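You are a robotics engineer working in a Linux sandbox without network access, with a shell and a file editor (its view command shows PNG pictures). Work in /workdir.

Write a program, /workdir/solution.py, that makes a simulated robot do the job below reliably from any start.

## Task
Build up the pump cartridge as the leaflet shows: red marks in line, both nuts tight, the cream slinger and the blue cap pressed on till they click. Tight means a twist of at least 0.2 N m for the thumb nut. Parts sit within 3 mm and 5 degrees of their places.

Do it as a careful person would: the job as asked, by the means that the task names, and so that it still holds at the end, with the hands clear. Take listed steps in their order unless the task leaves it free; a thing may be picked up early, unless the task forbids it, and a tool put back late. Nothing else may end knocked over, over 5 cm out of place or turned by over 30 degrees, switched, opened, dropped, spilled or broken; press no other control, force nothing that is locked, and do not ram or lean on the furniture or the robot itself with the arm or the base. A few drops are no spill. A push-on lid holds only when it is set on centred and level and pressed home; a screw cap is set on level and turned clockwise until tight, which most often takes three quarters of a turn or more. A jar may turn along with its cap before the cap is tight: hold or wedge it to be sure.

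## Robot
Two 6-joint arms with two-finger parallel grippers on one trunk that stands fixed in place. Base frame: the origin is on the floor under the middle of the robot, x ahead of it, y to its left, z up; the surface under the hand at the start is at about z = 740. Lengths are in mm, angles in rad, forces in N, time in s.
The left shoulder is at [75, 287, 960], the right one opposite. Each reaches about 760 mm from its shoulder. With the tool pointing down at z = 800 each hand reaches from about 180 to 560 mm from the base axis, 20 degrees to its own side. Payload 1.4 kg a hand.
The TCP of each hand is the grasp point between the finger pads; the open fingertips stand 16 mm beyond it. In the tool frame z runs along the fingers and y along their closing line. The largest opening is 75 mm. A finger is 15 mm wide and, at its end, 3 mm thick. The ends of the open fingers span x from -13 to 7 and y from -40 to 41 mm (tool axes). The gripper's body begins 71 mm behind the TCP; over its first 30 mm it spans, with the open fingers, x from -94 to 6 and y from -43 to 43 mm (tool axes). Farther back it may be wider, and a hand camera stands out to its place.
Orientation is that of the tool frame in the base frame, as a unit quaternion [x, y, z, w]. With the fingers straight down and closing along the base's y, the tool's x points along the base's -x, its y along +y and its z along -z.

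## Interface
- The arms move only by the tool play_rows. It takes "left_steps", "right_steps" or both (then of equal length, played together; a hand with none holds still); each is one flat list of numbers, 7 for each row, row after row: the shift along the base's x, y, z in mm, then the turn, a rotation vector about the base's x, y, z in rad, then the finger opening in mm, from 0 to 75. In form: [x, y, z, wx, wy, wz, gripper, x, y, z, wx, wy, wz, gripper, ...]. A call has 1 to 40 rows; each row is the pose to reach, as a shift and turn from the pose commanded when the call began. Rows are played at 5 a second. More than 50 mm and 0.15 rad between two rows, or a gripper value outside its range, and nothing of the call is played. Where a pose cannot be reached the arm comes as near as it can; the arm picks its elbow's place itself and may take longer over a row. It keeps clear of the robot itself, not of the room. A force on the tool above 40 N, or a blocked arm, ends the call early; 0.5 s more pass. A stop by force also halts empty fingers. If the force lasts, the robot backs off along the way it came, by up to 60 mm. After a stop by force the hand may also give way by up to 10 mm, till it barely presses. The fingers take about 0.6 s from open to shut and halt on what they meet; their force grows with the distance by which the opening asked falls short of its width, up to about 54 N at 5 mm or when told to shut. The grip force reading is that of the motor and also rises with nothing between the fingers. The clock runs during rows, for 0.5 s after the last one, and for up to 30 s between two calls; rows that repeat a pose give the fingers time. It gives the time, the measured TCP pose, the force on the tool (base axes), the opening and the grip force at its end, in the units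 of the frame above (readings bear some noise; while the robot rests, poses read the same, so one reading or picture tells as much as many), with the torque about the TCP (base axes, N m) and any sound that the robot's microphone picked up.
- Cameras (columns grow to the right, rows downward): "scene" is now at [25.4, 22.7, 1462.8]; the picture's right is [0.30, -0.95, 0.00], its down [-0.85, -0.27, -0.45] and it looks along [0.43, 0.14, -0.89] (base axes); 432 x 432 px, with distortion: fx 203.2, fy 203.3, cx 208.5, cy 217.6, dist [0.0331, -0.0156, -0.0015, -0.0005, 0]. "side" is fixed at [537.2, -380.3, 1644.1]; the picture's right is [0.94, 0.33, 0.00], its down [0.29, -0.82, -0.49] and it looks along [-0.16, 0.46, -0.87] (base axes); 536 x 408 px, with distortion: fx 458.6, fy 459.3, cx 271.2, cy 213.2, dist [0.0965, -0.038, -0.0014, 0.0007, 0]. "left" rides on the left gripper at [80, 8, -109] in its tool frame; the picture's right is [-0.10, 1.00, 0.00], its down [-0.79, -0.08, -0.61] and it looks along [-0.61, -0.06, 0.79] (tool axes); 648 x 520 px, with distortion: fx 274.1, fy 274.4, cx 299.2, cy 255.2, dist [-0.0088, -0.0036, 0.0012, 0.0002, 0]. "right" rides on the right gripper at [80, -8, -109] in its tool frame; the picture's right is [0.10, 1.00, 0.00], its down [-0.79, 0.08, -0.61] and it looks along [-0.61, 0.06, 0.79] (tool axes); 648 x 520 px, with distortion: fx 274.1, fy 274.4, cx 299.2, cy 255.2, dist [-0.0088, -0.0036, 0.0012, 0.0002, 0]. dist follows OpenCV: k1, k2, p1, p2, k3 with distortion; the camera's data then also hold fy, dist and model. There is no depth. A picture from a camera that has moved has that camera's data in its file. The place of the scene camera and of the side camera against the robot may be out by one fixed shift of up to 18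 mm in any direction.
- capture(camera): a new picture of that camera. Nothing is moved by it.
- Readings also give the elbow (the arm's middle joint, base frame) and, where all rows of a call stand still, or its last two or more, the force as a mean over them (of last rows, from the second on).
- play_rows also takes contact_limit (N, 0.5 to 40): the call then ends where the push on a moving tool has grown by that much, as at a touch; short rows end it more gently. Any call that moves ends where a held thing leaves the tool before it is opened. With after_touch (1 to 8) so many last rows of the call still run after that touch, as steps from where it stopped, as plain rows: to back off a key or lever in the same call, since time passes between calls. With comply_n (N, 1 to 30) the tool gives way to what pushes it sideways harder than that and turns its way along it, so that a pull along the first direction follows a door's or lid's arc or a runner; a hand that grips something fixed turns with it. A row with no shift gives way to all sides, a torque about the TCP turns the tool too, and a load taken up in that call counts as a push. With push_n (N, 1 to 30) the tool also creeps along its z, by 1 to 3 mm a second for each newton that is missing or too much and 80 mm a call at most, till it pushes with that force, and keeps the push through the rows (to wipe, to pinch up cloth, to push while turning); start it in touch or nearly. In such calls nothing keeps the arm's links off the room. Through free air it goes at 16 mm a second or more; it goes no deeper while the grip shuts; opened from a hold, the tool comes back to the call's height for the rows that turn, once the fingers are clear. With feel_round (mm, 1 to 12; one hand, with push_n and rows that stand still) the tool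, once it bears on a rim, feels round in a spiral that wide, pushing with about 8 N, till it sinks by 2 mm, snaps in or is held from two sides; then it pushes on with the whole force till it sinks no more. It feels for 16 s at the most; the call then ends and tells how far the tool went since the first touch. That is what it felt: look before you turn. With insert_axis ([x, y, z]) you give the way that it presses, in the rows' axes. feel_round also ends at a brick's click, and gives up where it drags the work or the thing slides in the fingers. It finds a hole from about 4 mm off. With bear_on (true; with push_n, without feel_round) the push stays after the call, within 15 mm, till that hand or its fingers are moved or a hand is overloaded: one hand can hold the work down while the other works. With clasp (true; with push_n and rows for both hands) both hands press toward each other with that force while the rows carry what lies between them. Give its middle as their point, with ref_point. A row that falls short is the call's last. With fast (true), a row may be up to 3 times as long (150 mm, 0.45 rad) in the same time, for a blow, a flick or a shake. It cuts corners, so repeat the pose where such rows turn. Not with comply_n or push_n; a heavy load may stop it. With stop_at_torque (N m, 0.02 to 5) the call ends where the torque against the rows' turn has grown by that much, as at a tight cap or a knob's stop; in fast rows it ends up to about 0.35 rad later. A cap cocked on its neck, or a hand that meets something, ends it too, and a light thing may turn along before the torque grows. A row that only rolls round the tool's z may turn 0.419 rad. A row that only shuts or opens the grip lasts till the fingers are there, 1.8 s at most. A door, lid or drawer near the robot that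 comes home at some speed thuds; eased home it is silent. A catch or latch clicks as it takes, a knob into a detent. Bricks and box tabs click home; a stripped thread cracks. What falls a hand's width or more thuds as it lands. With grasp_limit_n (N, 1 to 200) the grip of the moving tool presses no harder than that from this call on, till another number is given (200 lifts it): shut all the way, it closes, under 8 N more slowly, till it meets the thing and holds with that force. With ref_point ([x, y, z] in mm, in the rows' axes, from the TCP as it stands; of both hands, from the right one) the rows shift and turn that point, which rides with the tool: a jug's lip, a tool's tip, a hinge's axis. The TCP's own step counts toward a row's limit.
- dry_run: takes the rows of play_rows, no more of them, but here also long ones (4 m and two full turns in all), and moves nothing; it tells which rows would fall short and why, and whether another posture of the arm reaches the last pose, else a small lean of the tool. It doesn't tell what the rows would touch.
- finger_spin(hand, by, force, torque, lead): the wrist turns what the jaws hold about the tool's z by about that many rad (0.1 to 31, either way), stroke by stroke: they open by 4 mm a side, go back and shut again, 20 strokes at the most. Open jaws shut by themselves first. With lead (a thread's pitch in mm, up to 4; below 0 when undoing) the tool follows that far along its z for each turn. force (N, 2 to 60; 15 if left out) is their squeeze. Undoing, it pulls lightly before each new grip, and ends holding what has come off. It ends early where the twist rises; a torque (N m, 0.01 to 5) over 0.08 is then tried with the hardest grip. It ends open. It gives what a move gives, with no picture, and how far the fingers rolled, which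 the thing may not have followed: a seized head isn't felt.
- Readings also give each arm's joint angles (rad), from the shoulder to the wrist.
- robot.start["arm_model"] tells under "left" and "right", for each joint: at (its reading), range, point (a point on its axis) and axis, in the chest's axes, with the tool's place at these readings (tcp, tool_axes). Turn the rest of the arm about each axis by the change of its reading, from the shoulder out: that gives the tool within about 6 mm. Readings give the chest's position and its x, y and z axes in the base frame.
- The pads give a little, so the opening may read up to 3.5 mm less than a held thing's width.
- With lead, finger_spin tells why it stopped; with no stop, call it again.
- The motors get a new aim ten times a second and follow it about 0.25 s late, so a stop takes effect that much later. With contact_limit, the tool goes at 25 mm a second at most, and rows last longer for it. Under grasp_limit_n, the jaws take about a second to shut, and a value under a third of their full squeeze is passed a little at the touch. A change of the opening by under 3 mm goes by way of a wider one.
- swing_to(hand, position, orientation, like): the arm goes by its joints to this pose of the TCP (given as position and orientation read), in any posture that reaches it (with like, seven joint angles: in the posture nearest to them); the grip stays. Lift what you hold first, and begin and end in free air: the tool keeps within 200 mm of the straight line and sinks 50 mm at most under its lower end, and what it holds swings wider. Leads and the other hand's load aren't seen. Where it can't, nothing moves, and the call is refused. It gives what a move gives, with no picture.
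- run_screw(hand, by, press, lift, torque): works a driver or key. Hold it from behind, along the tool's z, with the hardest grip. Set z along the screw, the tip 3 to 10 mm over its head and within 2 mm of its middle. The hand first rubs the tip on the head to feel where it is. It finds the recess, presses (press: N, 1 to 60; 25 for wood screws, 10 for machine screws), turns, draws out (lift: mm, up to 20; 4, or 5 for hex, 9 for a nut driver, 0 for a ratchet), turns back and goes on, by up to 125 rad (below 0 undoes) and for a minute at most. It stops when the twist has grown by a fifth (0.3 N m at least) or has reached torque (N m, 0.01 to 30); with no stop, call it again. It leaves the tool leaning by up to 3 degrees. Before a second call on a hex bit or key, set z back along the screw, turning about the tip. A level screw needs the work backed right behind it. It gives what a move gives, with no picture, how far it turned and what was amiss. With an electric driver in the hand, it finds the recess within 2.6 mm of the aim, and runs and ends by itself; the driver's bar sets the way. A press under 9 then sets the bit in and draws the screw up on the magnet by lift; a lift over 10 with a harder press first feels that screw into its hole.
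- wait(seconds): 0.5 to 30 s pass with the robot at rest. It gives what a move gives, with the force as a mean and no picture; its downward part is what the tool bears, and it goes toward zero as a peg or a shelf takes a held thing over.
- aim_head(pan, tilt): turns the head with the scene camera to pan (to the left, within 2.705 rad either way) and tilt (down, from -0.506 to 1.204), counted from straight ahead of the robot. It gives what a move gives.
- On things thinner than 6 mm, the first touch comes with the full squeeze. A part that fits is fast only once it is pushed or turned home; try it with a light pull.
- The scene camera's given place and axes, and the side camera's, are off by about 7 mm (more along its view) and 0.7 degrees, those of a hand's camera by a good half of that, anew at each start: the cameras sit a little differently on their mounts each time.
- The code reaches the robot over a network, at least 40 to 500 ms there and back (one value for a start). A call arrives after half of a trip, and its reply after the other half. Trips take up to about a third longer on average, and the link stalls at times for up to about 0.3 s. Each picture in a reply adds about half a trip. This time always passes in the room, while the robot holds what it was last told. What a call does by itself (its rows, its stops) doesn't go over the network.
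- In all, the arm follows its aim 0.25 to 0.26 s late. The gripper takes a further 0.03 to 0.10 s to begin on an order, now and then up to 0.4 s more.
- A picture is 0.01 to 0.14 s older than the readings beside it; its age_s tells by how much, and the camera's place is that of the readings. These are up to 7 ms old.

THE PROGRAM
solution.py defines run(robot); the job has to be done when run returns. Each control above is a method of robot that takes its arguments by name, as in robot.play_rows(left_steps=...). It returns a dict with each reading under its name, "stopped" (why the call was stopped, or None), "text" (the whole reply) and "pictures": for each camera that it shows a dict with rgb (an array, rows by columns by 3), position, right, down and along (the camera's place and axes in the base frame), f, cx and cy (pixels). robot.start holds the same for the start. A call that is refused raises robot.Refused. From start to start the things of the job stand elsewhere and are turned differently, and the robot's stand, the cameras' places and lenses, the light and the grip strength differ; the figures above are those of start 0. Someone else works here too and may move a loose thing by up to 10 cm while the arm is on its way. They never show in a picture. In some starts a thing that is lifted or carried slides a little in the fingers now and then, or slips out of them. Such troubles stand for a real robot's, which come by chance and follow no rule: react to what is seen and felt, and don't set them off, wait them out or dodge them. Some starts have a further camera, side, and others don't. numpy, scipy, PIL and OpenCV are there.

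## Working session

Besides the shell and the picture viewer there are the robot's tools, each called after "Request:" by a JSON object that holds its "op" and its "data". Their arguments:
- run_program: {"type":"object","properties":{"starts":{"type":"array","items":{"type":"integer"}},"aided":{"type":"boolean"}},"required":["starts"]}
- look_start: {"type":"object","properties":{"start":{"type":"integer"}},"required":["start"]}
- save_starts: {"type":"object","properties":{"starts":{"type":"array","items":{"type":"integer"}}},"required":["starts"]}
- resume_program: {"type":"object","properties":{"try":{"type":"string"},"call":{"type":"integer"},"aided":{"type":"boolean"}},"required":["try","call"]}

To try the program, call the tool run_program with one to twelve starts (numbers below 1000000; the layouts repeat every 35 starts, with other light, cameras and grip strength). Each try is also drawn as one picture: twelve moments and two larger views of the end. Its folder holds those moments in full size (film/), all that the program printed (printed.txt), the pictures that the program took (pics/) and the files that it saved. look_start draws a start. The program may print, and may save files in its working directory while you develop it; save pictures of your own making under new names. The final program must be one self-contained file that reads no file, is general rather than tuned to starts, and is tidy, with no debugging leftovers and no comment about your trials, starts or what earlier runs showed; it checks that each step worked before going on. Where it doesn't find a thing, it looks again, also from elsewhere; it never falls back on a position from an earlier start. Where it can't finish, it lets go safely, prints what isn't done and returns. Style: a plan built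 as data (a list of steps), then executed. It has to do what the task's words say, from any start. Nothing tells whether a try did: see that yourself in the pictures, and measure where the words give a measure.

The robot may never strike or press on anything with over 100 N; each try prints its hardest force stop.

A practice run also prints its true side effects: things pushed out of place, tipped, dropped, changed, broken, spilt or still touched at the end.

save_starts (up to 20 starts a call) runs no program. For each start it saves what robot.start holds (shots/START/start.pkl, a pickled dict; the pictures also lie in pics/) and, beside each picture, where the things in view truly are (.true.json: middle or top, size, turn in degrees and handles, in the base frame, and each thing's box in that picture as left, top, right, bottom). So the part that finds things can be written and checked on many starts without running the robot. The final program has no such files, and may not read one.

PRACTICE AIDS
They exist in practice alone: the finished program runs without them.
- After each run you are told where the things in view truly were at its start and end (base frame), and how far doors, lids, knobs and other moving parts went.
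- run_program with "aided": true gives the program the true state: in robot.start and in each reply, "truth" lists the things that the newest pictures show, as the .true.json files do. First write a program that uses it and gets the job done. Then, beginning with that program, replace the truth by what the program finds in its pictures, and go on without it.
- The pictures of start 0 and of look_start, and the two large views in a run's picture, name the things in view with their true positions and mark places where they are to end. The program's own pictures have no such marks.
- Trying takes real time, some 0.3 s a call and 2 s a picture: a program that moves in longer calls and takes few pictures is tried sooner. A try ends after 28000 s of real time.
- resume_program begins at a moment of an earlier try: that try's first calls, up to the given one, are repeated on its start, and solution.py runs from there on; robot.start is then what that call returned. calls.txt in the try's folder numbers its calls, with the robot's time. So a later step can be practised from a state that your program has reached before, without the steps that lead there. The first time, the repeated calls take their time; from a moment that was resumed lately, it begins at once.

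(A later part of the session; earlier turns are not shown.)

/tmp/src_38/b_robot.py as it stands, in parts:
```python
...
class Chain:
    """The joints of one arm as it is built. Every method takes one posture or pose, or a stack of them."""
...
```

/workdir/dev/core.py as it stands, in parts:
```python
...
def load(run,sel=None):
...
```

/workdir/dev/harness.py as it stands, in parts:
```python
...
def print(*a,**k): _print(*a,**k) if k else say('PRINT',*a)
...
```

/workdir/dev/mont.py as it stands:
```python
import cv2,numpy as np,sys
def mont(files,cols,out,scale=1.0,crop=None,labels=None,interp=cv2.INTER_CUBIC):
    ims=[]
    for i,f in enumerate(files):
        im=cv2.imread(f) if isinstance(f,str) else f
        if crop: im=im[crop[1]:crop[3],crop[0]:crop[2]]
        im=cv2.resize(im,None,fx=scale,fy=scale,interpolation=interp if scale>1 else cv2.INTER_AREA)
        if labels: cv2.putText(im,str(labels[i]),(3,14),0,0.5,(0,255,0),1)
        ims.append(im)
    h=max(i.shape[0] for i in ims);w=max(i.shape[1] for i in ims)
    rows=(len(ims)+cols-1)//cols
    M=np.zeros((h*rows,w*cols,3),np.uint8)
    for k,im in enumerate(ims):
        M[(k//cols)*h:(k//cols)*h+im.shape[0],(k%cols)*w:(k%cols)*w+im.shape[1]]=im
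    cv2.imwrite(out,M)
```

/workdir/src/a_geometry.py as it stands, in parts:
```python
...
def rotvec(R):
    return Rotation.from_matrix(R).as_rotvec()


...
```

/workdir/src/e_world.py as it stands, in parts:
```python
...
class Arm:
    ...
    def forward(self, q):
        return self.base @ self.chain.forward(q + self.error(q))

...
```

```bash
cd /workdir; cat src/c_parts.py; cat dev/cl.py; cat dev/x3.py; cat dev/lf
```

```text
# ---------------------------------------------------------------- the parts

# Colours, as middle and spread of (log red/green, log green/blue, log brightness) against the wood round about.
WOOD = (0, 0, 0), (0.1, 0.12, 0.5)
STEEL = (-0.18, -0.33, 0), (0.07, 0.09, 2)
WHITE = (-0.18, -0.3, 0), (0.12, 0.15, 5)
NAVY = (-0.37, -0.5, -0.2), (0.08, 0.09, 0.8)
BLACK = (-0.12, -0.25, -1.3), (0.09, 0.15, 0.5)
BROWN = (0.3, 0.12, -0.9), (0.1, 0.17, 0.6)
BRASS = (0.07, 0.6, 0), (0.13, 0.22, 1.2)
CREAM = (-0.15, -0.15, 0.5), (0.05, 0.07, 0.35)
BLUE = (-0.55, -0.82, -0.2), (0.17, 0.17, 1)
RED = (0.65, 0, -0.4), (0.15, 0.12, 0.8)


@dataclass(eq=False)
class Kind:
    """A sort of thing. Its frame lies in the middle of its foot; red marks face -y."""

    name: str
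    colour: tuple
    shape: Shape
    alike: int = 1  # how many turns about z look the same (ROUND: all)
    reversible: bool = False
    mass: float = 0.0
    pinches: list = field(default_factory=list)
    standoff: float = 45.0  # from how far back the open fingers come straight at it

    @cached_property
    def size(self):
        return np.ptp(self.shape.corners, axis=0)

    @cached_property
    def end_for_end(self):
        return pose(self.shape.centre) @ turn(Y, np.pi) @ pose(-self.shape.centre)

    @cached_property
    def symmetries(self):
        turns = turn(Z, angles(self.alike))
        return np.concatenate([turns, turns @ self.end_for_end]) if self.reversible else turns


def pinch(across, width, z, x=0.0, y=0.0, cost=0.0):
    """A way to grip: the closing direction, the width there, the point between the pads, and how poor a way it is."""
    return across, width, np.array([x, y, z], float), cost


ROUND = 24
STUDS = (40.8, -40.8)
PIN_HOLES = [(27.7, 17.1), (-27.7, 17.1)]
SLOT = oblong(9.4, 15.4)
PORT = 21.5
TRAY_SLOT = (96, -68, 0)


def plate(name, height, mass, *bores, alike=1):
    shape = Shape(Solid(oblong(104, 60, 21), 0, height, bores=[*bores, *[(7.8, x, 0) for x in STUDS]], soft=0.1))
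    pinches = [pinch(Y, 60, z, x, cost=abs(x) / 15 + max(z / height - 0.55, 0))
               for x in (0, 24, -24) for z in (5.5, 8.5)]
    if bores[0][0] > 40:
        pinches += [pinch(X, 31.5, height - 5, x, cost=2) for x in (36.2, -36.2)]
    return Kind(name, STEEL, shape, alike, mass=mass, pinches=pinches)


def vane(name, colour, height):
    pinches = [pinch(Y, 4, height - 1.5, x, cost=abs(x) / 15) for x in (0, 1.5, -1.5, 3.2, -3.2, 5, -5)]
    pinches += [pinch(X, 13, height - 5, cost=0.5)]
    return Kind(name, colour, Shape(Solid(oblong(13, 4), 0, height)), 2, True, 0.002, pinches)


def rotor_body(z0, z1, sockets=()):
    """A disc with two slots along x: two halves and the web between them."""
    arc = np.linspace(0, 1, 17) * (np.pi - 0.25) + 0.125
    half = 21 * np.c_[np.cos(arc), np.sin(arc)]
    return Solid(half, z0, z1), Solid(-half, z0, z1), Solid(oblong(15.2, 5.6), z0 - 0.1, z1 + 0.1, sockets=sockets)


def body_pinches(*heights):
    return [pinch(rot(a * DEG * Z) @ Y, 42, z, cost=0.7) for a in (-60, -30, 0, 30, 60) for z in heights]


STAND = Kind("stand", NAVY, Shape(
    Solid(oblong(150, 110), 2.3, 13.7, soft=0.4),
    Solid(oblong(104, 60, 21), 13.7, 34, pits=[SLOT, *[circle(7.1, *hole) for hole in PIN_HOLES]]),
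    *[Solid(circle(5.7, x), 34, 108.5, soft=0.3) for x in STUDS]),
    pinches=[pinch(Y, 60, 23, x, cost=abs(x) / 60) for x in (0, 24, -24)]
    + [pinch(rot(a * Z) @ X, 6, 47, x, cost=1) for x in STUDS for a in angles(16)[:8]], standoff=90)
LOADED_STAND = Kind("loaded stand", NAVY, Shape(STAND.shape.solids[0], Solid(oblong(108, 61, 21), 13.7, 118)),
                    pinches=[pinch(Y, 61, z, x, cost=abs(x) / 60 + z / 50) for x in (0, 24, -24) for z in (23, 45)])
STAND_SWEEP = Shape(Solid(oblong(190, 150), 0, 60))
LEAFLET = Kind("leaflet", WHITE, Shape(Solid(oblong(170, 420), 0, 262, top=oblong(4, 420, x=68), soft=2)))
PLATE_TRAY = Kind("plate tray", WOOD, Shape(Solid(oblong(280, 260), 0, 15, soft=0.5,
                                                  pits=[oblong(15.4, 9.4, 0, *TRAY_SLOT[:2])])))
PARTS_TRAY = Kind("parts tray", WOOD, Shape(Solid(oblong(280, 240), 0, 15, soft=0.5, pits=[
    oblong(5.4, 14.7, 0, -105, -25), oblong(5.4, 14.7, 0, -105, -80),
    circle(18.6, 30, 70), circle(7, 100, 75), circle(7, 100, 5)])))

THICK_RING = plate("thick stator ring", 22, 0.66, (48, 0, 2), *[(7.6, *hole) for hole in PIN_HOLES])
MIDDLE_PLATE = plate("middle plate", 10, 0.41, (19.3, 0, 0), alike=2)
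THIN_RING = plate("thin stator ring", 16, 0.48, (48, 0, 2))
COVER = plate("end cover", 12, 0.18, (18.5, 0, 0), (7, 0, PORT), (7, 0, -PORT))
TALL_ROTOR = Kind(
    "tall rotor", STEEL,
    Shape(*rotor_body(10.5, 32), Solid(oblong(8, 13.6), 32, 52, soft=0.3), Solid(oblong(8, 13.6), 0, 10.5, soft=0.3)),
    alike=2, mass=0.22, pinches=[pinch(X, 8, 42), pinch(Y, 14, 42), *body_pinches(18, 26)])
SHORT_ROTOR = Kind(
    "short rotor", STEEL, Shape(*rotor_body(0, 15.5, [SLOT]), Solid(circle(12), 15.5, 44, soft=0.3)),
    alike=2, mass=0.15, pinches=[*[pinch(rot(a * Z) @ X, 12, 31) for a in angles(12)[:6]], *body_pinches(8)])
LONG_VANE = vane("long vane", BLACK, 21)
SHORT_VANE = vane("short vane", BROWN, 15)
PIN = Kind("dowel pin", STEEL, Shape(Solid(circle(4.2), 0, 1.3, top=circle(5.9)), Solid(circle(5.9), 1.3, 24.7),
                                     Solid(circle(5.9), 24.7, 26, top=circle(4.2))),
           ROUND, True, 0.005, [pinch(Y, 6, 20), pinch(Y, 6, 22.5, cost=0.3)])
WASHER = Kind("washer", STEEL, Shape(Solid(circle(18), 0, 4, bores=[(7.6, 0, 0)])), ROUND, True, 0.005,
              [pinch(Y, 18, 2), pinch(Y, 18, 4.3, cost=0.5), pinch(Z, 4, 2, 8, cost=1)])
NUT = Kind("thumb nut", BRASS, Shape(Solid(circle(14.6), 0, 6.6, bores=[(7, 0, 0)], soft=0.3),
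                                     Solid(circle(25.2), 6.6, 17.7, bores=[(7, 0, 0)], soft=0.3)),
           ROUND, mass=0.06, pinches=[pinch(Y, 24.5, 11), pinch(Y, 24.5, 14, cost=0.4), pinch(Y, 15, 0.5, cost=0.8),
                                      pinch(Y, 15, -2, cost=1), pinch(Y, 15, -3.5, cost=1.3),
                                      pinch(Z, 18, 9, 5, cost=1), pinch(Y, 24.5, 17.5, cost=1.5)])
BUSH = Kind("bearing bush", BRASS, Shape(Solid(circle(17), 0, 9, bores=[(13.4, 0, 0)]),
                                         Solid(circle(23.4), 9, 16.7, bores=[(13.4, 0, 0)], soft=0.25)),
            ROUND, mass=0.03, pinches=[pinch(Y, 24, 14.5), pinch(Y, 24, 16, cost=0.3), pinch(Y, 17, 3, cost=0.8)])
SLINGER = Kind("slinger", CREAM, Shape(Solid(circle(23.6), 0, 11.8, sockets=[circle(13)], soft=0.25)),
               ROUND, mass=0.005, pinches=[pinch(Y, 24, 7), pinch(Y, 24, 9, cost=0.3), pinch(Y, 24, 3, cost=0.3),
                                            pinch(Y, 24, 12.5, cost=1.5)])
CAP = Kind("blue cap", BLUE, Shape(Solid(circle(6), 0, 8.8), Solid(circle(13.8), 8.8, 24.6, soft=0.25)),
           ROUND, mass=0.003, pinches=[pinch(Y, 14, 19), pinch(Y, 14, 22.5, cost=0.3), pinch(Y, 6, -1, cost=1.5)])
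VALVE = Kind("red valve", RED, Shape(Solid(circle(6), 0, 8.6), Solid(circle(13.6), 8.6, 18, soft=0.25),
                                     Solid(circle(13.6), 18, 19.5, top=circle(10.6), soft=0.25)),
             ROUND, mass=0.003, pinches=[pinch(Y, 14, 14), pinch(Y, 14, 16.5, cost=0.3), pinch(Y, 6, -1, cost=1.5),
                                          pinch(Y, 14, 19, cost=1.5)])

FIXTURES = [STAND, LEAFLET, PARTS_TRAY, PLATE_TRAY]
PLATES = [THICK_RING, MIDDLE_PLATE, THIN_RING, COVER]
MARKED = [THICK_RING, THIN_RING, COVER]
ROTORS = [TALL_ROTOR, SHORT_ROTOR]

# The holders that the parts tray has for some of the parts, in the tray's frame.
NESTS = {LONG_VANE: [flat(-105, y, 9, np.pi / 2) for y in (85, 30)],
         PIN: [flat(-40, y, 6) for y in (85, 30)],
         WASHER: [flat(-40, y, 22) for y in (-25, -80)]}
import sys;sys.path.insert(0,'/workdir/dev')
from core import *
np.set_printoptions(suppress=True,precision=1,linewidth=200)
C=pickle.load(open(f'/workdir/runs/{sys.argv[1]}/calls.pkl','rb'))
f=lambda v,p=1:' '.join(f'{x:.{p}f}' for x in v)
for spec in sys.argv[2:]:
  a,b=map(int,spec.split('-'));T0=None
  for n,name,cq,q,F,M,goal,held in C:
    if a<=n<=b:
        ch=Chain(1 if name=='left' else -1);T,K=ch.forward(q),ch.forward(cq);T0=T if T0 is None else T0
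        print(n,name[0],'d',f(T[:3,3]-T0[:3,3]),'yaw',f([yaw_of(T@inv(T0))],2),'| lead',f(K[:3,3]-T[:3,3]),f([yaw_of(K@inv(T))],3),'F',f(F,0),'Mz',f(M[2:],2),'lean',round(180-tilt_of(T)/DEG))
ATTEMPTS=4;LIMIT[0]=2200
def main(robot):
    global TOPPLE
    f=Fitter(robot);w=f.world;S=int(os.getcwd().split('start')[-1])
    f.persist(f.survey);say('found',len(w.things));checkpoint(f,'survey')
    if S%35==6:
        TOPPLE=(9,5,13)[S//35%3];say('TOPPLE',TOPPLE)
        for s in PLAN[:-1]:
            t=w.add(s.kind,f.seat(s),scatter(1,1));t.fitted=True;w.things.insert(1,w.things.pop())
        _sh=Hand.shake
        def shake(s,*a):
            _sh(s,*a)
            if s.T[0,3]>720: say('shaken',s.look().n,s.T[:3,3],s.force,ab(VALVE))
        Hand.shake=shake
        def get(attempt):
            f.wishes={};return f.fetch(PLAN[-1])
        a,g=f.persist(get);a.lift(30);sight_held(a,a.look());say('GOT',a.name,a.opening,round(tilt_of(a.held.T)/DEG),ab(VALVE));return
    f.persist(f.bring_stand_near);checkpoint(f,'stand')
    for k,st in enumerate(PLAN):
        if st.kind.mass>.1 and time.time()-T0<1600:
            try: f.persist(f.carry_out,st)
            except Trouble as e: say('GAVE UP',st.kind.name,e);f.persist(f.leave);break
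            checkpoint(f,f'{k+1} {st.kind.name}')
    say('HOME',f.home.T[:2,3],yaw_of(f.home.T)/DEG)
    f.persist(f.put_stand_back);checkpoint(f,'back');f.persist(f.leave)
run=guarded(main)
#!/bin/bash
W=${W:-150} /workdir/dev/lg $1 $2 $3 | grep -v "settle\|close_looks\|back_off\|find_nested\| see . \(stand\|p[a-z]* tray\)${4:+\\|$4}" | awk '!($2=="choose_grip" && $1==p && q=="choose_grip"){print} {p=$1;q=$2}' | sed -E 's/array//g; s/\.0?([],])/\1/g'; echo
```

```bash
cd /workdir; cat src/h_hands.py; sed -n 1,60p src/b_robot.py
```

```text
# ---------------------------------------------------------------- moving the arms

STIFFNESS = np.array([80.0, 80, 80, 12, 10, 10])  # N m for each rad that a joint is held off its aim
FRICTION = np.array([4, 9, -13, 9, 5, 6]) * 1e-3  # how far an aim may lead its joint before that moves
NO_GRASP_LIMIT = 200
SHOULDER = np.eye(6)[1]
SHAKE = np.outer(np.r_[np.linspace(2.6, 0.9, 10) * (-1) ** np.arange(10), 0, 0], FRICTION)


class Trouble(Exception):
    """Something did not go as planned."""


class Stopped(Trouble):
    """A move ended early."""


class Hand(Arm):
    """An arm that can be moved. `goal` is the posture it was last sent to."""

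    def __init__(self, world, name):
        super().__init__(world, name)
        self.goal, self.command, self.asked, self.width = self.q, pose(), WIDEST, 0.0
        self.bias, self.push, self.way_back, self.firm, self.gentle = np.zeros(6), np.zeros(6), [], True, False

    def read(self, reply):
        """Take in a reply. The tool's pose is given more finely than the joints, so it sharpens them."""
        q = np.delete(reply[self.name + "_joint angles"], 2)
        T = self.chain.forward(q)
        R = Rotation.from_quat(reply[self.name + "_orientation"]).as_matrix()
        weights = np.repeat([1 / 0.08, 1 / 0.0008], 3)
        rest = np.r_[reply[self.name + "_position"] - T[:3, 3], rotvec(R @ T[:3, :3].T)] * weights
        J = self.chain.jacobian(q) * weights[:, None]
        self.moved(q + np.linalg.solve(J.T @ J + np.eye(6) / 0.0005 ** 2, J.T @ rest), reply[self.name + "_opening"])
        self.force, self.torque = (np.array(reply[self.name + key]) for key in ("_force", "_wrist_torque"))

    def stay(self):
        """Take the pose that the arm has come to as the commanded one."""
        self.goal, self.command = self.q, self.chain.forward(self.q)
        self.bias, self.push = np.zeros(6), np.zeros(6)

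    def aim(self, q):
        """The pose that the soft joints must be told so that they come to q, bear their load and push as wanted."""
        load = self.chain.weight(q, self.held) - self.chain.weight(q)
        push = np.einsum("...i,...ij->...j", self.push * np.repeat([1e-3, 1], 3), self.chain.jacobian(q))
        T = self.chain.forward(np.clip(q + (push - load) / STIFFNESS, *(Chain.RANGE + (0.01, -0.01)).T))
        return pose(T[..., :3, 3] + self.bias[:3], rot(self.bias[3:]) @ T[..., :3, :3])

    def play(self, postures, opening=None, **options):
        """Go through the postures, one row each (more where a step is long)."""
        world, postures = self.world, np.array(postures)
        if np.isnan(postures).any():
            raise Trouble(f"the {self.name} arm does not reach that far")
        if norm(postures - self.goal, axis=1).max() > 0.02:
            self.way_back = []
        self.asked = self.asked if opening is None else float(np.clip(opening, 0, WIDEST))
        if self.gentle and self.asked > 0:
            self.gentle, options["grasp_limit_n"] = False, NO_GRASP_LIMIT
        poses = []
        for A, B in pairwise([self.command, *self.aim(postures)]):
            d = untwist(inv(A) @ B) / (3 if options.get("fast") else 1)
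            count = 1 + int(max(norm(d[:3]) / 48, norm(d[3:]) / 0.146))
            poses += list(between(A, B, np.arange(1, count + 1) / count))
        for first in range(0, len(poses), 40):
            some, C = poses[first:first + 40], self.command
            rows = [(*(T[:3, 3] - C[:3, 3]), *rotvec(T[:3, :3] @ C[:3, :3].T), self.asked) for T in some]
            reply = world.robot.play_rows(**{self.name + "_steps": np.ravel(rows).tolist()}, **options)
            for arm in world.arms:
                arm.read(reply)
            self.command = some[-1]
            world.listen(reply)
            if reply["stopped"] or "out of reach" in reply["text"]:
                if not reply["stopped"]:
                    way = np.vstack([self.goal, postures])
                    self.way_back = way[norm(way - self.q, axis=1).argmin()::-1][:4]
                for arm in world.arms:
                    arm.stay()
                raise Stopped(reply["stopped"] or f"the {self.name} arm fell short")
        self.goal = postures[-1]

    def paced(self, waypoints, pace):
        """Rows along a path of postures, at most `pace` mm apart, easing in and out."""
        dense = np.vstack([np.linspace(a, b, 16) for a, b in pairwise(waypoints)])
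        T = self.chain.forward(dense)
        steps = np.maximum(norm(np.diff(T[:, :3, 3], axis=0), axis=1) / pace,
                           norm(rotvec((inv(T[:-1]) @ T[1:])[:, :3, :3]), axis=1) / 0.14)
        way = np.r_[0, np.cumsum(steps + 1e-9)]
        k = np.arange(int(way[-1]) + 3)
        ease = np.cumsum(np.minimum.reduce([(k + 1) / 2, (len(k) - k) / 3, np.ones(len(k))]))
        return np.transpose([np.interp(ease / ease[-1] * way[-1], way, joint) for joint in dense.T])

    def straight(self, *poses, pace=25.0):
        """Rows that take the tool along straight lines through the poses."""
        corners = [self.forward(self.goal), *poses]
        q = self.inverse(np.concatenate([between(A, B, np.linspace(0, 1, 7)) for A, B in pairwise(corners)]))
        if self.room(q).min() < -0.02:
            raise Trouble(f"the {self.name} arm cannot go straight there")
        other = self.world.other(self)
        for posture in (rest_posture(other), RAISED_POSTURE):
            if not other.held and mutual_gap(self, q, other, other.goal, False).min() < -5:
                other.withdraw(posture)
        return self.paced(q, pace)

    def line(self, *poses, pace=25.0, opening=None):
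        self.play(self.straight(*poses, pace=pace), opening)

    def lift(self, height):
        """Go straight up or, where the arm is too short for that, by the shoulder alone."""
        try:
            rows = self.straight(raised(self.forward(self.goal), height), pace=8)
        except Trouble:
            rows = self.paced([self.goal, self.goal + SHOULDER * height / self.chain.jacobian(self.goal)[2, 1]], 8)
        self.play(rows)

    def shake(self, rows, opening=None):
        """Play rows, then shake the joints free of their friction."""
        self.play([*rows, *(rows[-1] + SHAKE)], opening)

    def settle(self, rows, opening=None):
        """Play and shake in free air, and note how far from their aim the joints come to rest."""
        self.shake(rows, opening)
        J = self.chain.jacobian(self.q)
        off, usual = J @ (self.goal - self.q), np.repeat([1.2, 0.006], 3)
        self.bias = self.bias + np.clip(off - 0.75 * np.clip(off, -usual, usual), -4 * usual, 4 * usual)

    def way_to(self, q, opening=None):
        """Rows through free air to a posture. The other arm makes way if it has to."""
        other = self.world.other(self)
        for posture in [other.goal] + [rest_posture(other), RAISED_POSTURE] * (not other.held):
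            if mutual_gap(self, q, other, posture, not other.held) > (-5 if other.held else 5):
                other.withdraw(posture)
                path = route(self, self.goal, q, max(self.opening, opening or 0))
                if path is not None:
                    return self.paced(path, 36 if self.held else 46)
        raise Trouble(f"the {self.name} arm has no free way")

    def travel(self, q, opening=None):
        self.play([*self.way_to(q, opening), q], opening)

    def withdraw(self, q=None):
        """Go to a posture of rest."""
        q = rest_posture(self) if q is None else q
        if norm(q - self.goal) > 0.1:
            path = route(self, self.goal, q, self.opening)
            if path is None and q is RAISED_POSTURE:
                raise Trouble(f"the {self.name} arm is hemmed in")
            self.withdraw(RAISED_POSTURE) if path is None else self.play(self.paced(path, 46))

    def back_off(self):
        """Leave a tight place, straight up or backwards, whichever way has more room."""
        self.goal, self.push, way_back, self.way_back = self.q, np.zeros(6), self.way_back, []
        if len(way_back):
            self.play(way_back)
        world, T = self.world, self.T
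        if free_gap(self, self.q, self.opening) > 15:
            return
        over_stand = world.things and norm(world.stand.centre - T[:3, 3]) < 110
        height = max(CLEAR_HEIGHT + 20 - T[2, 3], 20) if over_stand else 40
        ends = raised(T, height), T @ pose(-(20 if self.held else 50) * Z)
        ways = [between(T, end, np.linspace(0, 1, 7)) for end in ends]
        ways = [way for way in ways if self.room(self.inverse(way)).min() > -0.02][:1 if self.held else 2]
        bodies = [*world.bodies(self.held), world.other(self).body]
        if ways:
            self.line(max(ways, key=lambda way: hand_gap(way, self.opening, self.opening, bodies).sum())[-1], pace=8)
        else:
            self.lift(height)

    def make_room(self, point):
        """Withdraw if the empty hand is near a place where the other one is to work."""
        if not self.held and norm(self.T[:3, 3] - point) < 230:
            self.withdraw()

    def grip(self, opening):
        """Move the fingers alone, and give them time."""
        self.play([self.goal] * 4, opening)

    def shut(self, force=NO_GRASP_LIMIT):
        """Shut the fingers, to press no harder than the force till they are opened or shut anew."""
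        limit = {"grasp_limit_n": force} if self.gentle or force < NO_GRASP_LIMIT else {}
        self.gentle = force < NO_GRASP_LIMIT
        self.play([self.goal] * (20 if self.gentle else 6), 0, **limit)

    def look(self):
        reply = self.world.robot.capture(camera=self.name)
        self.world.listen(reply)
        picture = Picture(reply["pictures"][self.name])
        picture.arm, picture.postures = self, [(arm.q, arm.opening) for arm in self.world.arms]
        self.world.place(picture, self)
        return picture

    def look_at(self, points, elevation, **wishes):
        """Go where the camera sees the points, and take a picture; None where there is no such place."""
        for q in viewpoints(self, points, elevation, **wishes)[:4]:
            path = route(self, self.goal, q, self.opening)
            if path is not None:
                self.play([*self.paced(path, 46), q, q])
                return self.look()
        return None


# ---------------------------------------------------------------- the robot's build

TABLE = 740.0
CLEAR_HEIGHT = TABLE + 135
TIP = 16.0
PAD = np.array([0.8, 0, TIP - 4])
DOWN = turn(Y, np.pi)
WIDEST = 75.0
CAMERA = np.array([80.0, 7.8, -109.0])
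CAMERA_BOX = [(70, -118), (91, -102), (107, -122), (86, -138)]
MID_POSTURE = np.array([0.4, 0.5, 1.5, 0.9, 1.57, 0.0])

# Cuts through a finger: z, its back and front along x, its inside and outside along y from the half opening.
FINGER = [(TIP, -5.4, 7, -0.1, 2.85), (-10.8, -28.5, 7, 0.6, 7.65), (-35, -50.2, 7, 2.25, 17.5), (-54, -90, 7, 4, 25),
          (-66, -94, 7, 4, 25)]
GRIPPER_BODY = [Solid(oblong(102, 86, x=-43), -101, -64), Solid(circle(62, x=-44), -190, -101)]
BASE_PLATE = Shape(Solid(oblong(336, 886), 790, 860)), pose()
WALL = Shape(Solid(oblong(2400, 400, y=-200), 700, 1700))


def finger(side, opening):
    """The solids of one finger, from its tip up."""
    cuts = [(z, oblong(front - back, outside - inside, 0, (front + back) / 2, side * (opening + inside + outside) / 2))
            for z, back, front, inside, outside in FINGER]
    return [Solid(low, z0, z1, top=high, soft=0.05) for (z1, high), (z0, low) in zip(cuts, cuts[1:])]


@lru_cache(64)
def gripper(opening):
    return Shape(*finger(1, opening), *finger(-1, opening), *GRIPPER_BODY)


class Fingertips(Shape):
    """The fingers' ends as the hand's own camera sees them: dark shapes with nothing but an outline."""

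    def __init__(self, opening):
        super().__init__(*finger(1, opening)[:2], *finger(-1, opening)[:2])
        for solid in self.solids:
            solid.sharp[:] = False

    def edges(self, eye):
        edges = super().edges(eye)
        return edges[(edges[:, 6] % 4 == SIDE) | (edges[:, 2] == TIP)]


class Chain:
    """The joints of one arm as it is built. Every method takes one posture or pose, or a stack of them."""

    RANGE = np.array([[-2.583, 3.019], [-1.536, 2.059], [0.035, 3.054], [-1.536, 1.536], [0.035, 3.107],
                      [-2.059, 2.059]])

    def __init__(self, side):
        self.side = side
        self.points = np.array([[x, side * 300, z] for x, z in
                                ((60, 919), (80, 960), (80, 1224), (20, 1469), (20, 1543), (20, 1543))], float)
        self.axes = np.array([-side * Z, Y, Y, Y, -side * X, Y])
        self.tool = pose((64, side * 133.7, 1543)) @ turn(X, side * np.pi / 2)
        along = unit(np.array([-0.6094, -side * 0.0597, 0.7906]))
```

```bash
cd /workdir; for s in 246 248 249 254 256 259 264; do echo == $s; awk '/HOME/{p=1} p' runs/039_start$s/log.txt | grep -i "HOME\|slide_stand\|stop\|trouble\|trying" | cut -c1-170 | head -12; done; echo == 252;  grep -i "slide_stand\|stop\|trouble\|trying" runs/039_start252/log.txt | cut -c1-170 | head
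```

```text
== 246
 272 HOME [563.82 100.44] -78.69
 285 !! play_rows stopped in row 2 (left hand): the force on the tool passed its limit at 40 N (the readings are from after the stop); the commanded pose is now the measu
 287 slide_stand TROUBLE stopped in row 2 (left hand): the force on the tool passed its limit at 40 N (the readings are from after the stop); the commanded pose is now th
 287 PRINT trying again: stopped in row 2 (left hand): the force on the tool passed its limit at 40 N (the readings are from after the stop); the commanded pose is now th
 303 !! play_rows stopped in row 2 (left hand): the force on the tool passed its limit at 40 N (the readings are from after the stop); the commanded pose is now the measu
 305 slide_stand TROUBLE stopped in row 2 (left hand): the force on the tool passed its limit at 40 N (the readings are from after the stop); the commanded pose is now th
 305 PRINT trying again: stopped in row 2 (left hand): the force on the tool passed its limit at 40 N (the readings are from after the stop); the commanded pose is now th
 325 !! play_rows stopped in row 2 (left hand): the force on the tool passed its limit at 40 N (the readings are from after the stop); the commanded pose is now the measu
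 327 slide_stand TROUBLE stopped in row 2 (left hand): the force on the tool passed its limit at 40 N (the readings are from after the stop); the commanded pose is now th
 327 PRINT trying again: stopped in row 2 (left hand): the force on the tool passed its limit at 40 N (the readings are from after the stop); the commanded pose is now th
 346 !! play_rows stopped in row 2 (left hand): the force on the tool passed its limit at 40 N (the readings are from after the stop); the commanded pose is now the measu
 348 slide_stand TROUBLE stopped in row 2 (left hand): the force on the tool passed its limit at 40 N (the readings are from after the stop); the commanded pose is now th
== 248
 383 HOME [558.5 157.9] -72.07
 395 !! play_rows stopped in row 2 (left hand): the force on the tool passed its limit at 40 N (the readings are from after the stop); the commanded pose is now the measu
 397 slide_stand TROUBLE stopped in row 2 (left hand): the force on the tool passed its limit at 40 N (the readings are from after the stop); the commanded pose is now th
 397 PRINT trying again: stopped in row 2 (left hand): the force on the tool passed its limit at 40 N (the readings are from after the stop); the commanded pose is now th
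 414 !! play_rows stopped in row 3 (left hand): the force on the tool passed its limit at 40 N (the readings are from after the stop); the commanded pose is now the measu
 416 slide_stand TROUBLE stopped in row 3 (left hand): the force on the tool passed its limit at 40 N (the readings are from after the stop); the commanded pose is now th
 416 PRINT trying again: stopped in row 3 (left hand): the force on the tool passed its limit at 40 N (the readings are from after the stop); the commanded pose is now th
 433 !! play_rows stopped in row 2 (left hand): the force on the tool passed its limit at 40 N (the readings are from after the stop); the commanded pose is now the measu
 435 slide_stand TROUBLE stopped in row 2 (left hand): the force on the tool passed its limit at 40 N (the readings are from after the stop); the commanded pose is now th
 435 PRINT trying again: stopped in row 2 (left hand): the force on the tool passed its limit at 40 N (the readings are from after the stop); the commanded pose is now th
 452 !! play_rows stopped in row 2 (left hand): the force on the tool passed its limit at 40 N (the readings are from after the stop); the commanded pose is now the measu
 454 slide_stand TROUBLE stopped in row 2 (left hand): the force on the tool passed its limit at 40 N (the readings are from after the stop); the commanded pose is now th
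== 249
 346 HOME [603.52 109.31] 68.2
 363 !! play_rows stopped in row 2 (left hand): the force on the tool passed its limit at 41 N (the readings are from after the stop); the commanded pose is now the measu
 365 slide_stand TROUBLE stopped in row 2 (left hand): the force on the tool passed its limit at 41 N (the readings are from after the stop); the commanded pose is now th
 365 PRINT trying again: stopped in row 2 (left hand): the force on the tool passed its limit at 41 N (the readings are from after the stop); the commanded pose is now th
 386 !! play_rows stopped in row 3 (right hand): the arm was blocked; the commanded pose is now the measured one ['stopped in row 3 (right hand): the arm was blocked; the
 388 slide_stand TROUBLE stopped in row 3 (right hand): the arm was blocked; the commanded pose is now the measured one
 388 PRINT trying again: stopped in row 3 (right hand): the arm was blocked; the commanded pose is now the measured one
 410 !! play_rows stopped in row 3 (right hand): the arm was blocked; the commanded pose is now the measured one ['stopped in row 3 (right hand): the arm was blocked; the
 412 slide_stand TROUBLE stopped in row 3 (right hand): the arm was blocked; the commanded pose is now the measured one
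 412 PRINT trying again: stopped in row 3 (right hand): the arm was blocked; the commanded pose is now the measured one
 431 !! play_rows stopped in row 3 (right hand): the force on the tool passed its limit at 40 N (the readings are from after the stop); the commanded pose is now the meas
 433 slide_stand TROUBLE stopped in row 3 (right hand): the force on the tool passed its limit at 40 N (the readings are from after the stop); the commanded pose is now t
== 254
 271 HOME [521.12  36.38] 15.89
 287 !! play_rows stopped in row 3 (right hand): the arm was blocked; the commanded pose is now the measured one ['stopped in row 3 (right hand): the arm was blocked; the
 289 slide_stand TROUBLE stopped in row 3 (right hand): the arm was blocked; the commanded pose is now the measured one
 289 PRINT trying again: stopped in row 3 (right hand): the arm was blocked; the commanded pose is now the measured one
 304 !! play_rows stopped in row 3 (right hand): the force on the tool passed its limit at 40 N (the readings are from after the stop); the commanded pose is now the meas
 306 slide_stand TROUBLE stopped in row 3 (right hand): the force on the tool passed its limit at 40 N (the readings are from after the stop); the commanded pose is now t
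 306 PRINT trying again: stopped in row 3 (right hand): the force on the tool passed its limit at 40 N (the readings are from after the stop); the commanded pose is now t
 324 !! play_rows stopped in row 3 (right hand): the force on the tool passed its limit at 40 N (the readings are from after the stop); the commanded pose is now the meas
 326 slide_stand TROUBLE stopped in row 3 (right hand): the force on the tool passed its limit at 40 N (the readings are from after the stop); the commanded pose is now t
 326 PRINT trying again: stopped in row 3 (right hand): the force on the tool passed its limit at 40 N (the readings are from after the stop); the commanded pose is now t
 346 !! play_rows stopped in row 3 (left hand): the force on the tool passed its limit at 40 N (the readings are from after the stop); the commanded pose is now the measu
 348 slide_stand TROUBLE stopped in row 3 (left hand): the force on the tool passed its limit at 40 N (the readings are from after the stop); the commanded pose is now th
== 256
 240 HOME [556.29 165.9 ] 171.47
 249 !! play_rows stopped in row 3 (left hand): the force on the tool passed its limit at 40 N (the readings are from after the stop); the commanded pose is now the measu
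 251 slide_stand TROUBLE stopped in row 3 (left hand): the force on the tool passed its limit at 40 N (the readings are from after the stop); the commanded pose is now th
 251 PRINT trying again: stopped in row 3 (left hand): the force on the tool passed its limit at 40 N (the readings are from after the stop); the commanded pose is now th
 266 !! play_rows stopped in row 2 (left hand): the force on the tool passed its limit at 40 N (the readings are from after the stop); the commanded pose is now the measu
 268 slide_stand TROUBLE stopped in row 2 (left hand): the force on the tool passed its limit at 40 N (the readings are from after the stop); the commanded pose is now th
 268 PRINT trying again: stopped in row 2 (left hand): the force on the tool passed its limit at 40 N (the readings are from after the stop); the commanded pose is now th
 282 !! play_rows stopped in row 2 (left hand): the force on the tool passed its limit at 43 N (the readings are from after the stop); the commanded pose is now the measu
 284 slide_stand TROUBLE stopped in row 2 (left hand): the force on the tool passed its limit at 43 N (the readings are from after the stop); the commanded pose is now th
 284 PRINT trying again: stopped in row 2 (left hand): the force on the tool passed its limit at 43 N (the readings are from after the stop); the commanded pose is now th
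 298 !! play_rows stopped in row 2 (left hand): the force on the tool passed its limit at 40 N (the readings are from after the stop); the commanded pose is now the measu
 300 slide_stand TROUBLE stopped in row 2 (left hand): the force on the tool passed its limit at 40 N (the readings are from after the stop); the commanded pose is now th
== 259
 297 HOME [615.21  75.85] 178.47
 320 !! play_rows stopped in row 3 (right hand): the arm was blocked; the commanded pose is now the measured one ['stopped in row 3 (right hand): the arm was blocked; the
 322 slide_stand TROUBLE stopped in row 3 (right hand): the arm was blocked; the commanded pose is now the measured one
 322 PRINT trying again: stopped in row 3 (right hand): the arm was blocked; the commanded pose is now the measured one
 343 !! play_rows stopped in row 2 (left hand): the force on the tool passed its limit at 40 N (the readings are from after the stop); the commanded pose is now the measu
 345 slide_stand TROUBLE stopped in row 2 (left hand): the force on the tool passed its limit at 40 N (the readings are from after the stop); the commanded pose is now th
 345 PRINT trying again: stopped in row 2 (left hand): the force on the tool passed its limit at 40 N (the readings are from after the stop); the commanded pose is now th
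 366 !! play_rows stopped in row 2 (right hand): the force on the tool passed its limit at 40 N (the readings are from after the stop); the commanded pose is now the meas
 368 slide_stand TROUBLE stopped in row 2 (right hand): the force on the tool passed its limit at 40 N (the readings are from after the stop); the commanded pose is now t
 368 PRINT trying again: stopped in row 2 (right hand): the force on the tool passed its limit at 40 N (the readings are from after the stop); the commanded pose is now t
 391 !! play_rows stopped in row 3 (right hand): the arm was blocked; the commanded pose is now the measured one ['stopped in row 3 (right hand): the arm was blocked; the
 393 slide_stand TROUBLE stopped in row 3 (right hand): the arm was blocked; the commanded pose is now the measured one
== 264
 285 HOME [563.7  117.01] 52.48
 294 !! play_rows stopped in row 3 (right hand): the force on the tool passed its limit at 40 N (the readings are from after the stop); the commanded pose is now the meas
 296 slide_stand TROUBLE stopped in row 3 (right hand): the force on the tool passed its limit at 40 N (the readings are from after the stop); the commanded pose is now t
 296 PRINT trying again: stopped in row 3 (right hand): the force on the tool passed its limit at 40 N (the readings are from after the stop); the commanded pose is now t
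 311 !! play_rows stopped in row 3 (right hand): the force on the tool passed its limit at 41 N (the readings are from after the stop); the commanded pose is now the meas
 313 slide_stand TROUBLE stopped in row 3 (right hand): the force on the tool passed its limit at 41 N (the readings are from after the stop); the commanded pose is now t
 313 PRINT trying again: stopped in row 3 (right hand): the force on the tool passed its limit at 41 N (the readings are from after the stop); the commanded pose is now t
 328 !! play_rows stopped in row 3 (right hand): the force on the tool passed its limit at 41 N (the readings are from after the stop); the commanded pose is now the meas
 330 slide_stand TROUBLE stopped in row 3 (right hand): the force on the tool passed its limit at 41 N (the readings are from after the stop); the commanded pose is now t
 330 PRINT trying again: stopped in row 3 (right hand): the force on the tool passed its limit at 41 N (the readings are from after the stop); the commanded pose is now t
 345 !! play_rows stopped in row 3 (right hand): the force on the tool passed its limit at 40 N (the readings are from after the stop); the commanded pose is now the meas
 347 slide_stand TROUBLE stopped in row 3 (right hand): the force on the tool passed its limit at 40 N (the readings are from after the stop); the commanded pose is now t
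== 252
  87 !! play_rows stopped in row 3 (left hand): the arm was blocked; the commanded pose is now the measured one ['stopped in row 3 (left hand): the arm was blocked; the c
  89 slide_stand TROUBLE stopped in row 3 (left hand): the arm was blocked; the commanded pose is now the measured one
  89 PRINT trying again: stopped in row 3 (left hand): the arm was blocked; the commanded pose is now the measured one
 108 !! play_rows stopped in row 3 (left hand): the arm was blocked; the commanded pose is now the measured one ['stopped in row 3 (left hand): the arm was blocked; the c
 110 slide_stand TROUBLE stopped in row 3 (left hand): the arm was blocked; the commanded pose is now the measured one
 110 PRINT trying again: stopped in row 3 (left hand): the arm was blocked; the commanded pose is now the measured one
 126 !! play_rows stopped in row 3 (left hand): the arm was blocked; the commanded pose is now the measured one ['stopped in row 3 (left hand): the arm was blocked; the c
 128 slide_stand TROUBLE stopped in row 3 (left hand): the arm was blocked; the commanded pose is now the measured one
 128 PRINT trying again: stopped in row 3 (left hand): the arm was blocked; the commanded pose is now the measured one
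 144 !! play_rows stopped in row 3 (left hand): the arm was blocked; the commanded pose is now the measured one ['stopped in row 3 (left hand): the arm was blocked; the c
```

```bash
cd /workdir; cat > dev/t71.py <<'E'
import sys;sys.path.insert(0,'/workdir/dev')
from core import *
f=lambda v,p=0:' '.join(f'{x:.{p}f}' for x in v)
for run in sys.argv[2:]:
  C=pickle.load(open(f'/workdir/runs/{run}/calls.pkl','rb'));print('==',run);T0=None;k=0
  for n,name,cq,q,F,M,goal,held in C:
    if held!='stand': T0=None;continue
    ch=Chain(1 if name=='left' else -1);T,K=ch.forward(q),ch.forward(cq)
    if T0 is None: T0=T;k+=1;(k<=int(sys.argv[1])) and print('--',name,'at',f(T[:3,3]),'z',f(T[:3,2],2),'y',f(T[:3,1],2))
    if k<=int(sys.argv[1]) and n%2==0: print(n,'d',f(T[:3,3]-T0[:3,3]),'rot',f(rotvec((T@inv(T0))[:3,:3]),2),'| lead',f(K[:3,3]-T[:3,3]),'dq',f(cq-q,2),'F',f(F),'M',f(M,1))
E
python dev/t71.py 2 039_start246 039_start254 039_start252
```

```text
== 039_start246
-- left at 546 132 799 z 0.19 -0.25 -0.95 y 0.83 0.55 0.02
72 d -12 -1 -1 rot -0.00 -0.00 0.01 | lead -66 -11 -13 dq 0.04 0.01 0.03 0.18 -0.07 0.03 F 9 3 0 M -0.4 0.2 0.1
74 d -33 -8 -1 rot -0.00 0.01 0.01 | lead -76 -8 -14 dq 0.04 0.01 0.04 0.20 -0.09 0.04 F 11 3 -0 M -0.0 -0.0 0.1
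76 d -55 -15 -1 rot -0.00 0.01 0.00 | lead -78 -4 -12 dq 0.04 0.01 0.04 0.21 -0.09 0.04 F 11 3 1 M -0.2 -0.2 0.0
-- left at 492 109 777 z 0.53 -0.60 -0.60 y 0.76 0.66 0.01
104 d -8 -0 -0 rot -0.00 0.00 0.02 | lead -76 -12 -31 dq 0.04 -0.00 0.06 0.18 -0.12 0.00 F 14 1 -1 M -0.1 0.1 0.4
106 d -29 -1 -1 rot -0.00 0.01 0.03 | lead -86 -14 -34 dq 0.05 0.01 0.06 0.21 -0.16 0.00 F 14 1 0 M -0.3 -0.1 0.6
108 d -44 -4 -2 rot -0.01 0.01 0.03 | lead -106 -14 -38 dq 0.06 0.01 0.07 0.24 -0.19 0.01 F 17 2 -0 M -0.0 0.2 0.5
== 039_start254
-- left at 477 24 795 z 0.07 -0.27 -0.96 y 0.96 0.29 -0.01
60 d -3 -0 0 rot -0.01 0.00 0.01 | lead -84 16 -11 dq 0.04 0.01 0.05 0.24 -0.07 0.04 F 16 -1 -0 M -0.2 0.6 -0.0
62 d -16 1 -0 rot -0.01 0.02 0.01 | lead -105 22 -9 dq 0.05 0.02 0.06 0.31 -0.10 0.05 F 16 -1 0 M -0.3 0.3 0.1
-- left at 448 24 797 z 0.07 -0.12 -0.99 y 0.83 0.56 -0.01
78 d 0 0 0 rot 0.00 0.00 0.00 | lead -62 12 -3 dq 0.04 0.01 0.03 0.19 -0.06 0.05 F 13 -2 -0 M -0.2 0.5 -0.1
80 d -4 -0 -0 rot -0.00 0.01 0.01 | lead -92 19 -1 dq 0.05 0.01 0.06 0.27 -0.10 0.06 F 18 -1 1 M -0.2 0.4 -0.0
82 d -25 1 -1 rot -0.00 0.02 0.01 | lead -101 25 2 dq 0.05 0.03 0.04 0.32 -0.12 0.06 F 16 1 1 M -0.2 -0.0 -0.1
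84 d -52 3 -1 rot -0.01 0.02 0.01 | lead -102 30 4 dq 0.05 0.02 0.05 0.32 -0.12 0.06 F 15 0 1 M -0.2 -0.2 -0.0
== 039_start252
-- left at 626 118 786 z 0.48 -0.31 -0.82 y 0.45 0.89 -0.07
84 d -9 3 -0 rot 0.00 -0.01 0.01 | lead -74 -5 -32 dq 0.03 0.00 0.06 0.21 -0.06 0.01 F 9 2 -1 M -0.3 -0.2 0.1
86 d -27 8 -1 rot 0.01 0.00 0.01 | lead -91 -7 -38 dq 0.04 0.02 0.05 0.26 -0.08 0.01 F 13 1 0 M -0.2 -0.1 0.1
-- left at 587 119 763 z 0.11 -0.75 -0.66 y 0.95 0.26 -0.15
104 d -6 1 -1 rot 0.00 -0.00 0.02 | lead -70 -20 -14 dq 0.04 0.03 0.01 0.23 -0.09 0.00 F 16 -0 0 M -0.1 0.7 0.5
106 d -19 1 -1 rot 0.01 0.01 0.02 | lead -91 -25 -15 dq 0.05 0.05 0.02 0.30 -0.13 0.02 F 16 2 0 M -0.2 0.1 0.8
108 d -35 -1 0 rot 0.02 -0.01 0.01 | lead -0 0 0 dq -0.00 0.00 0.00 -0.00 0.00 -0.00 F 1 -1 0 M -0.3 -0.3 0.5
```

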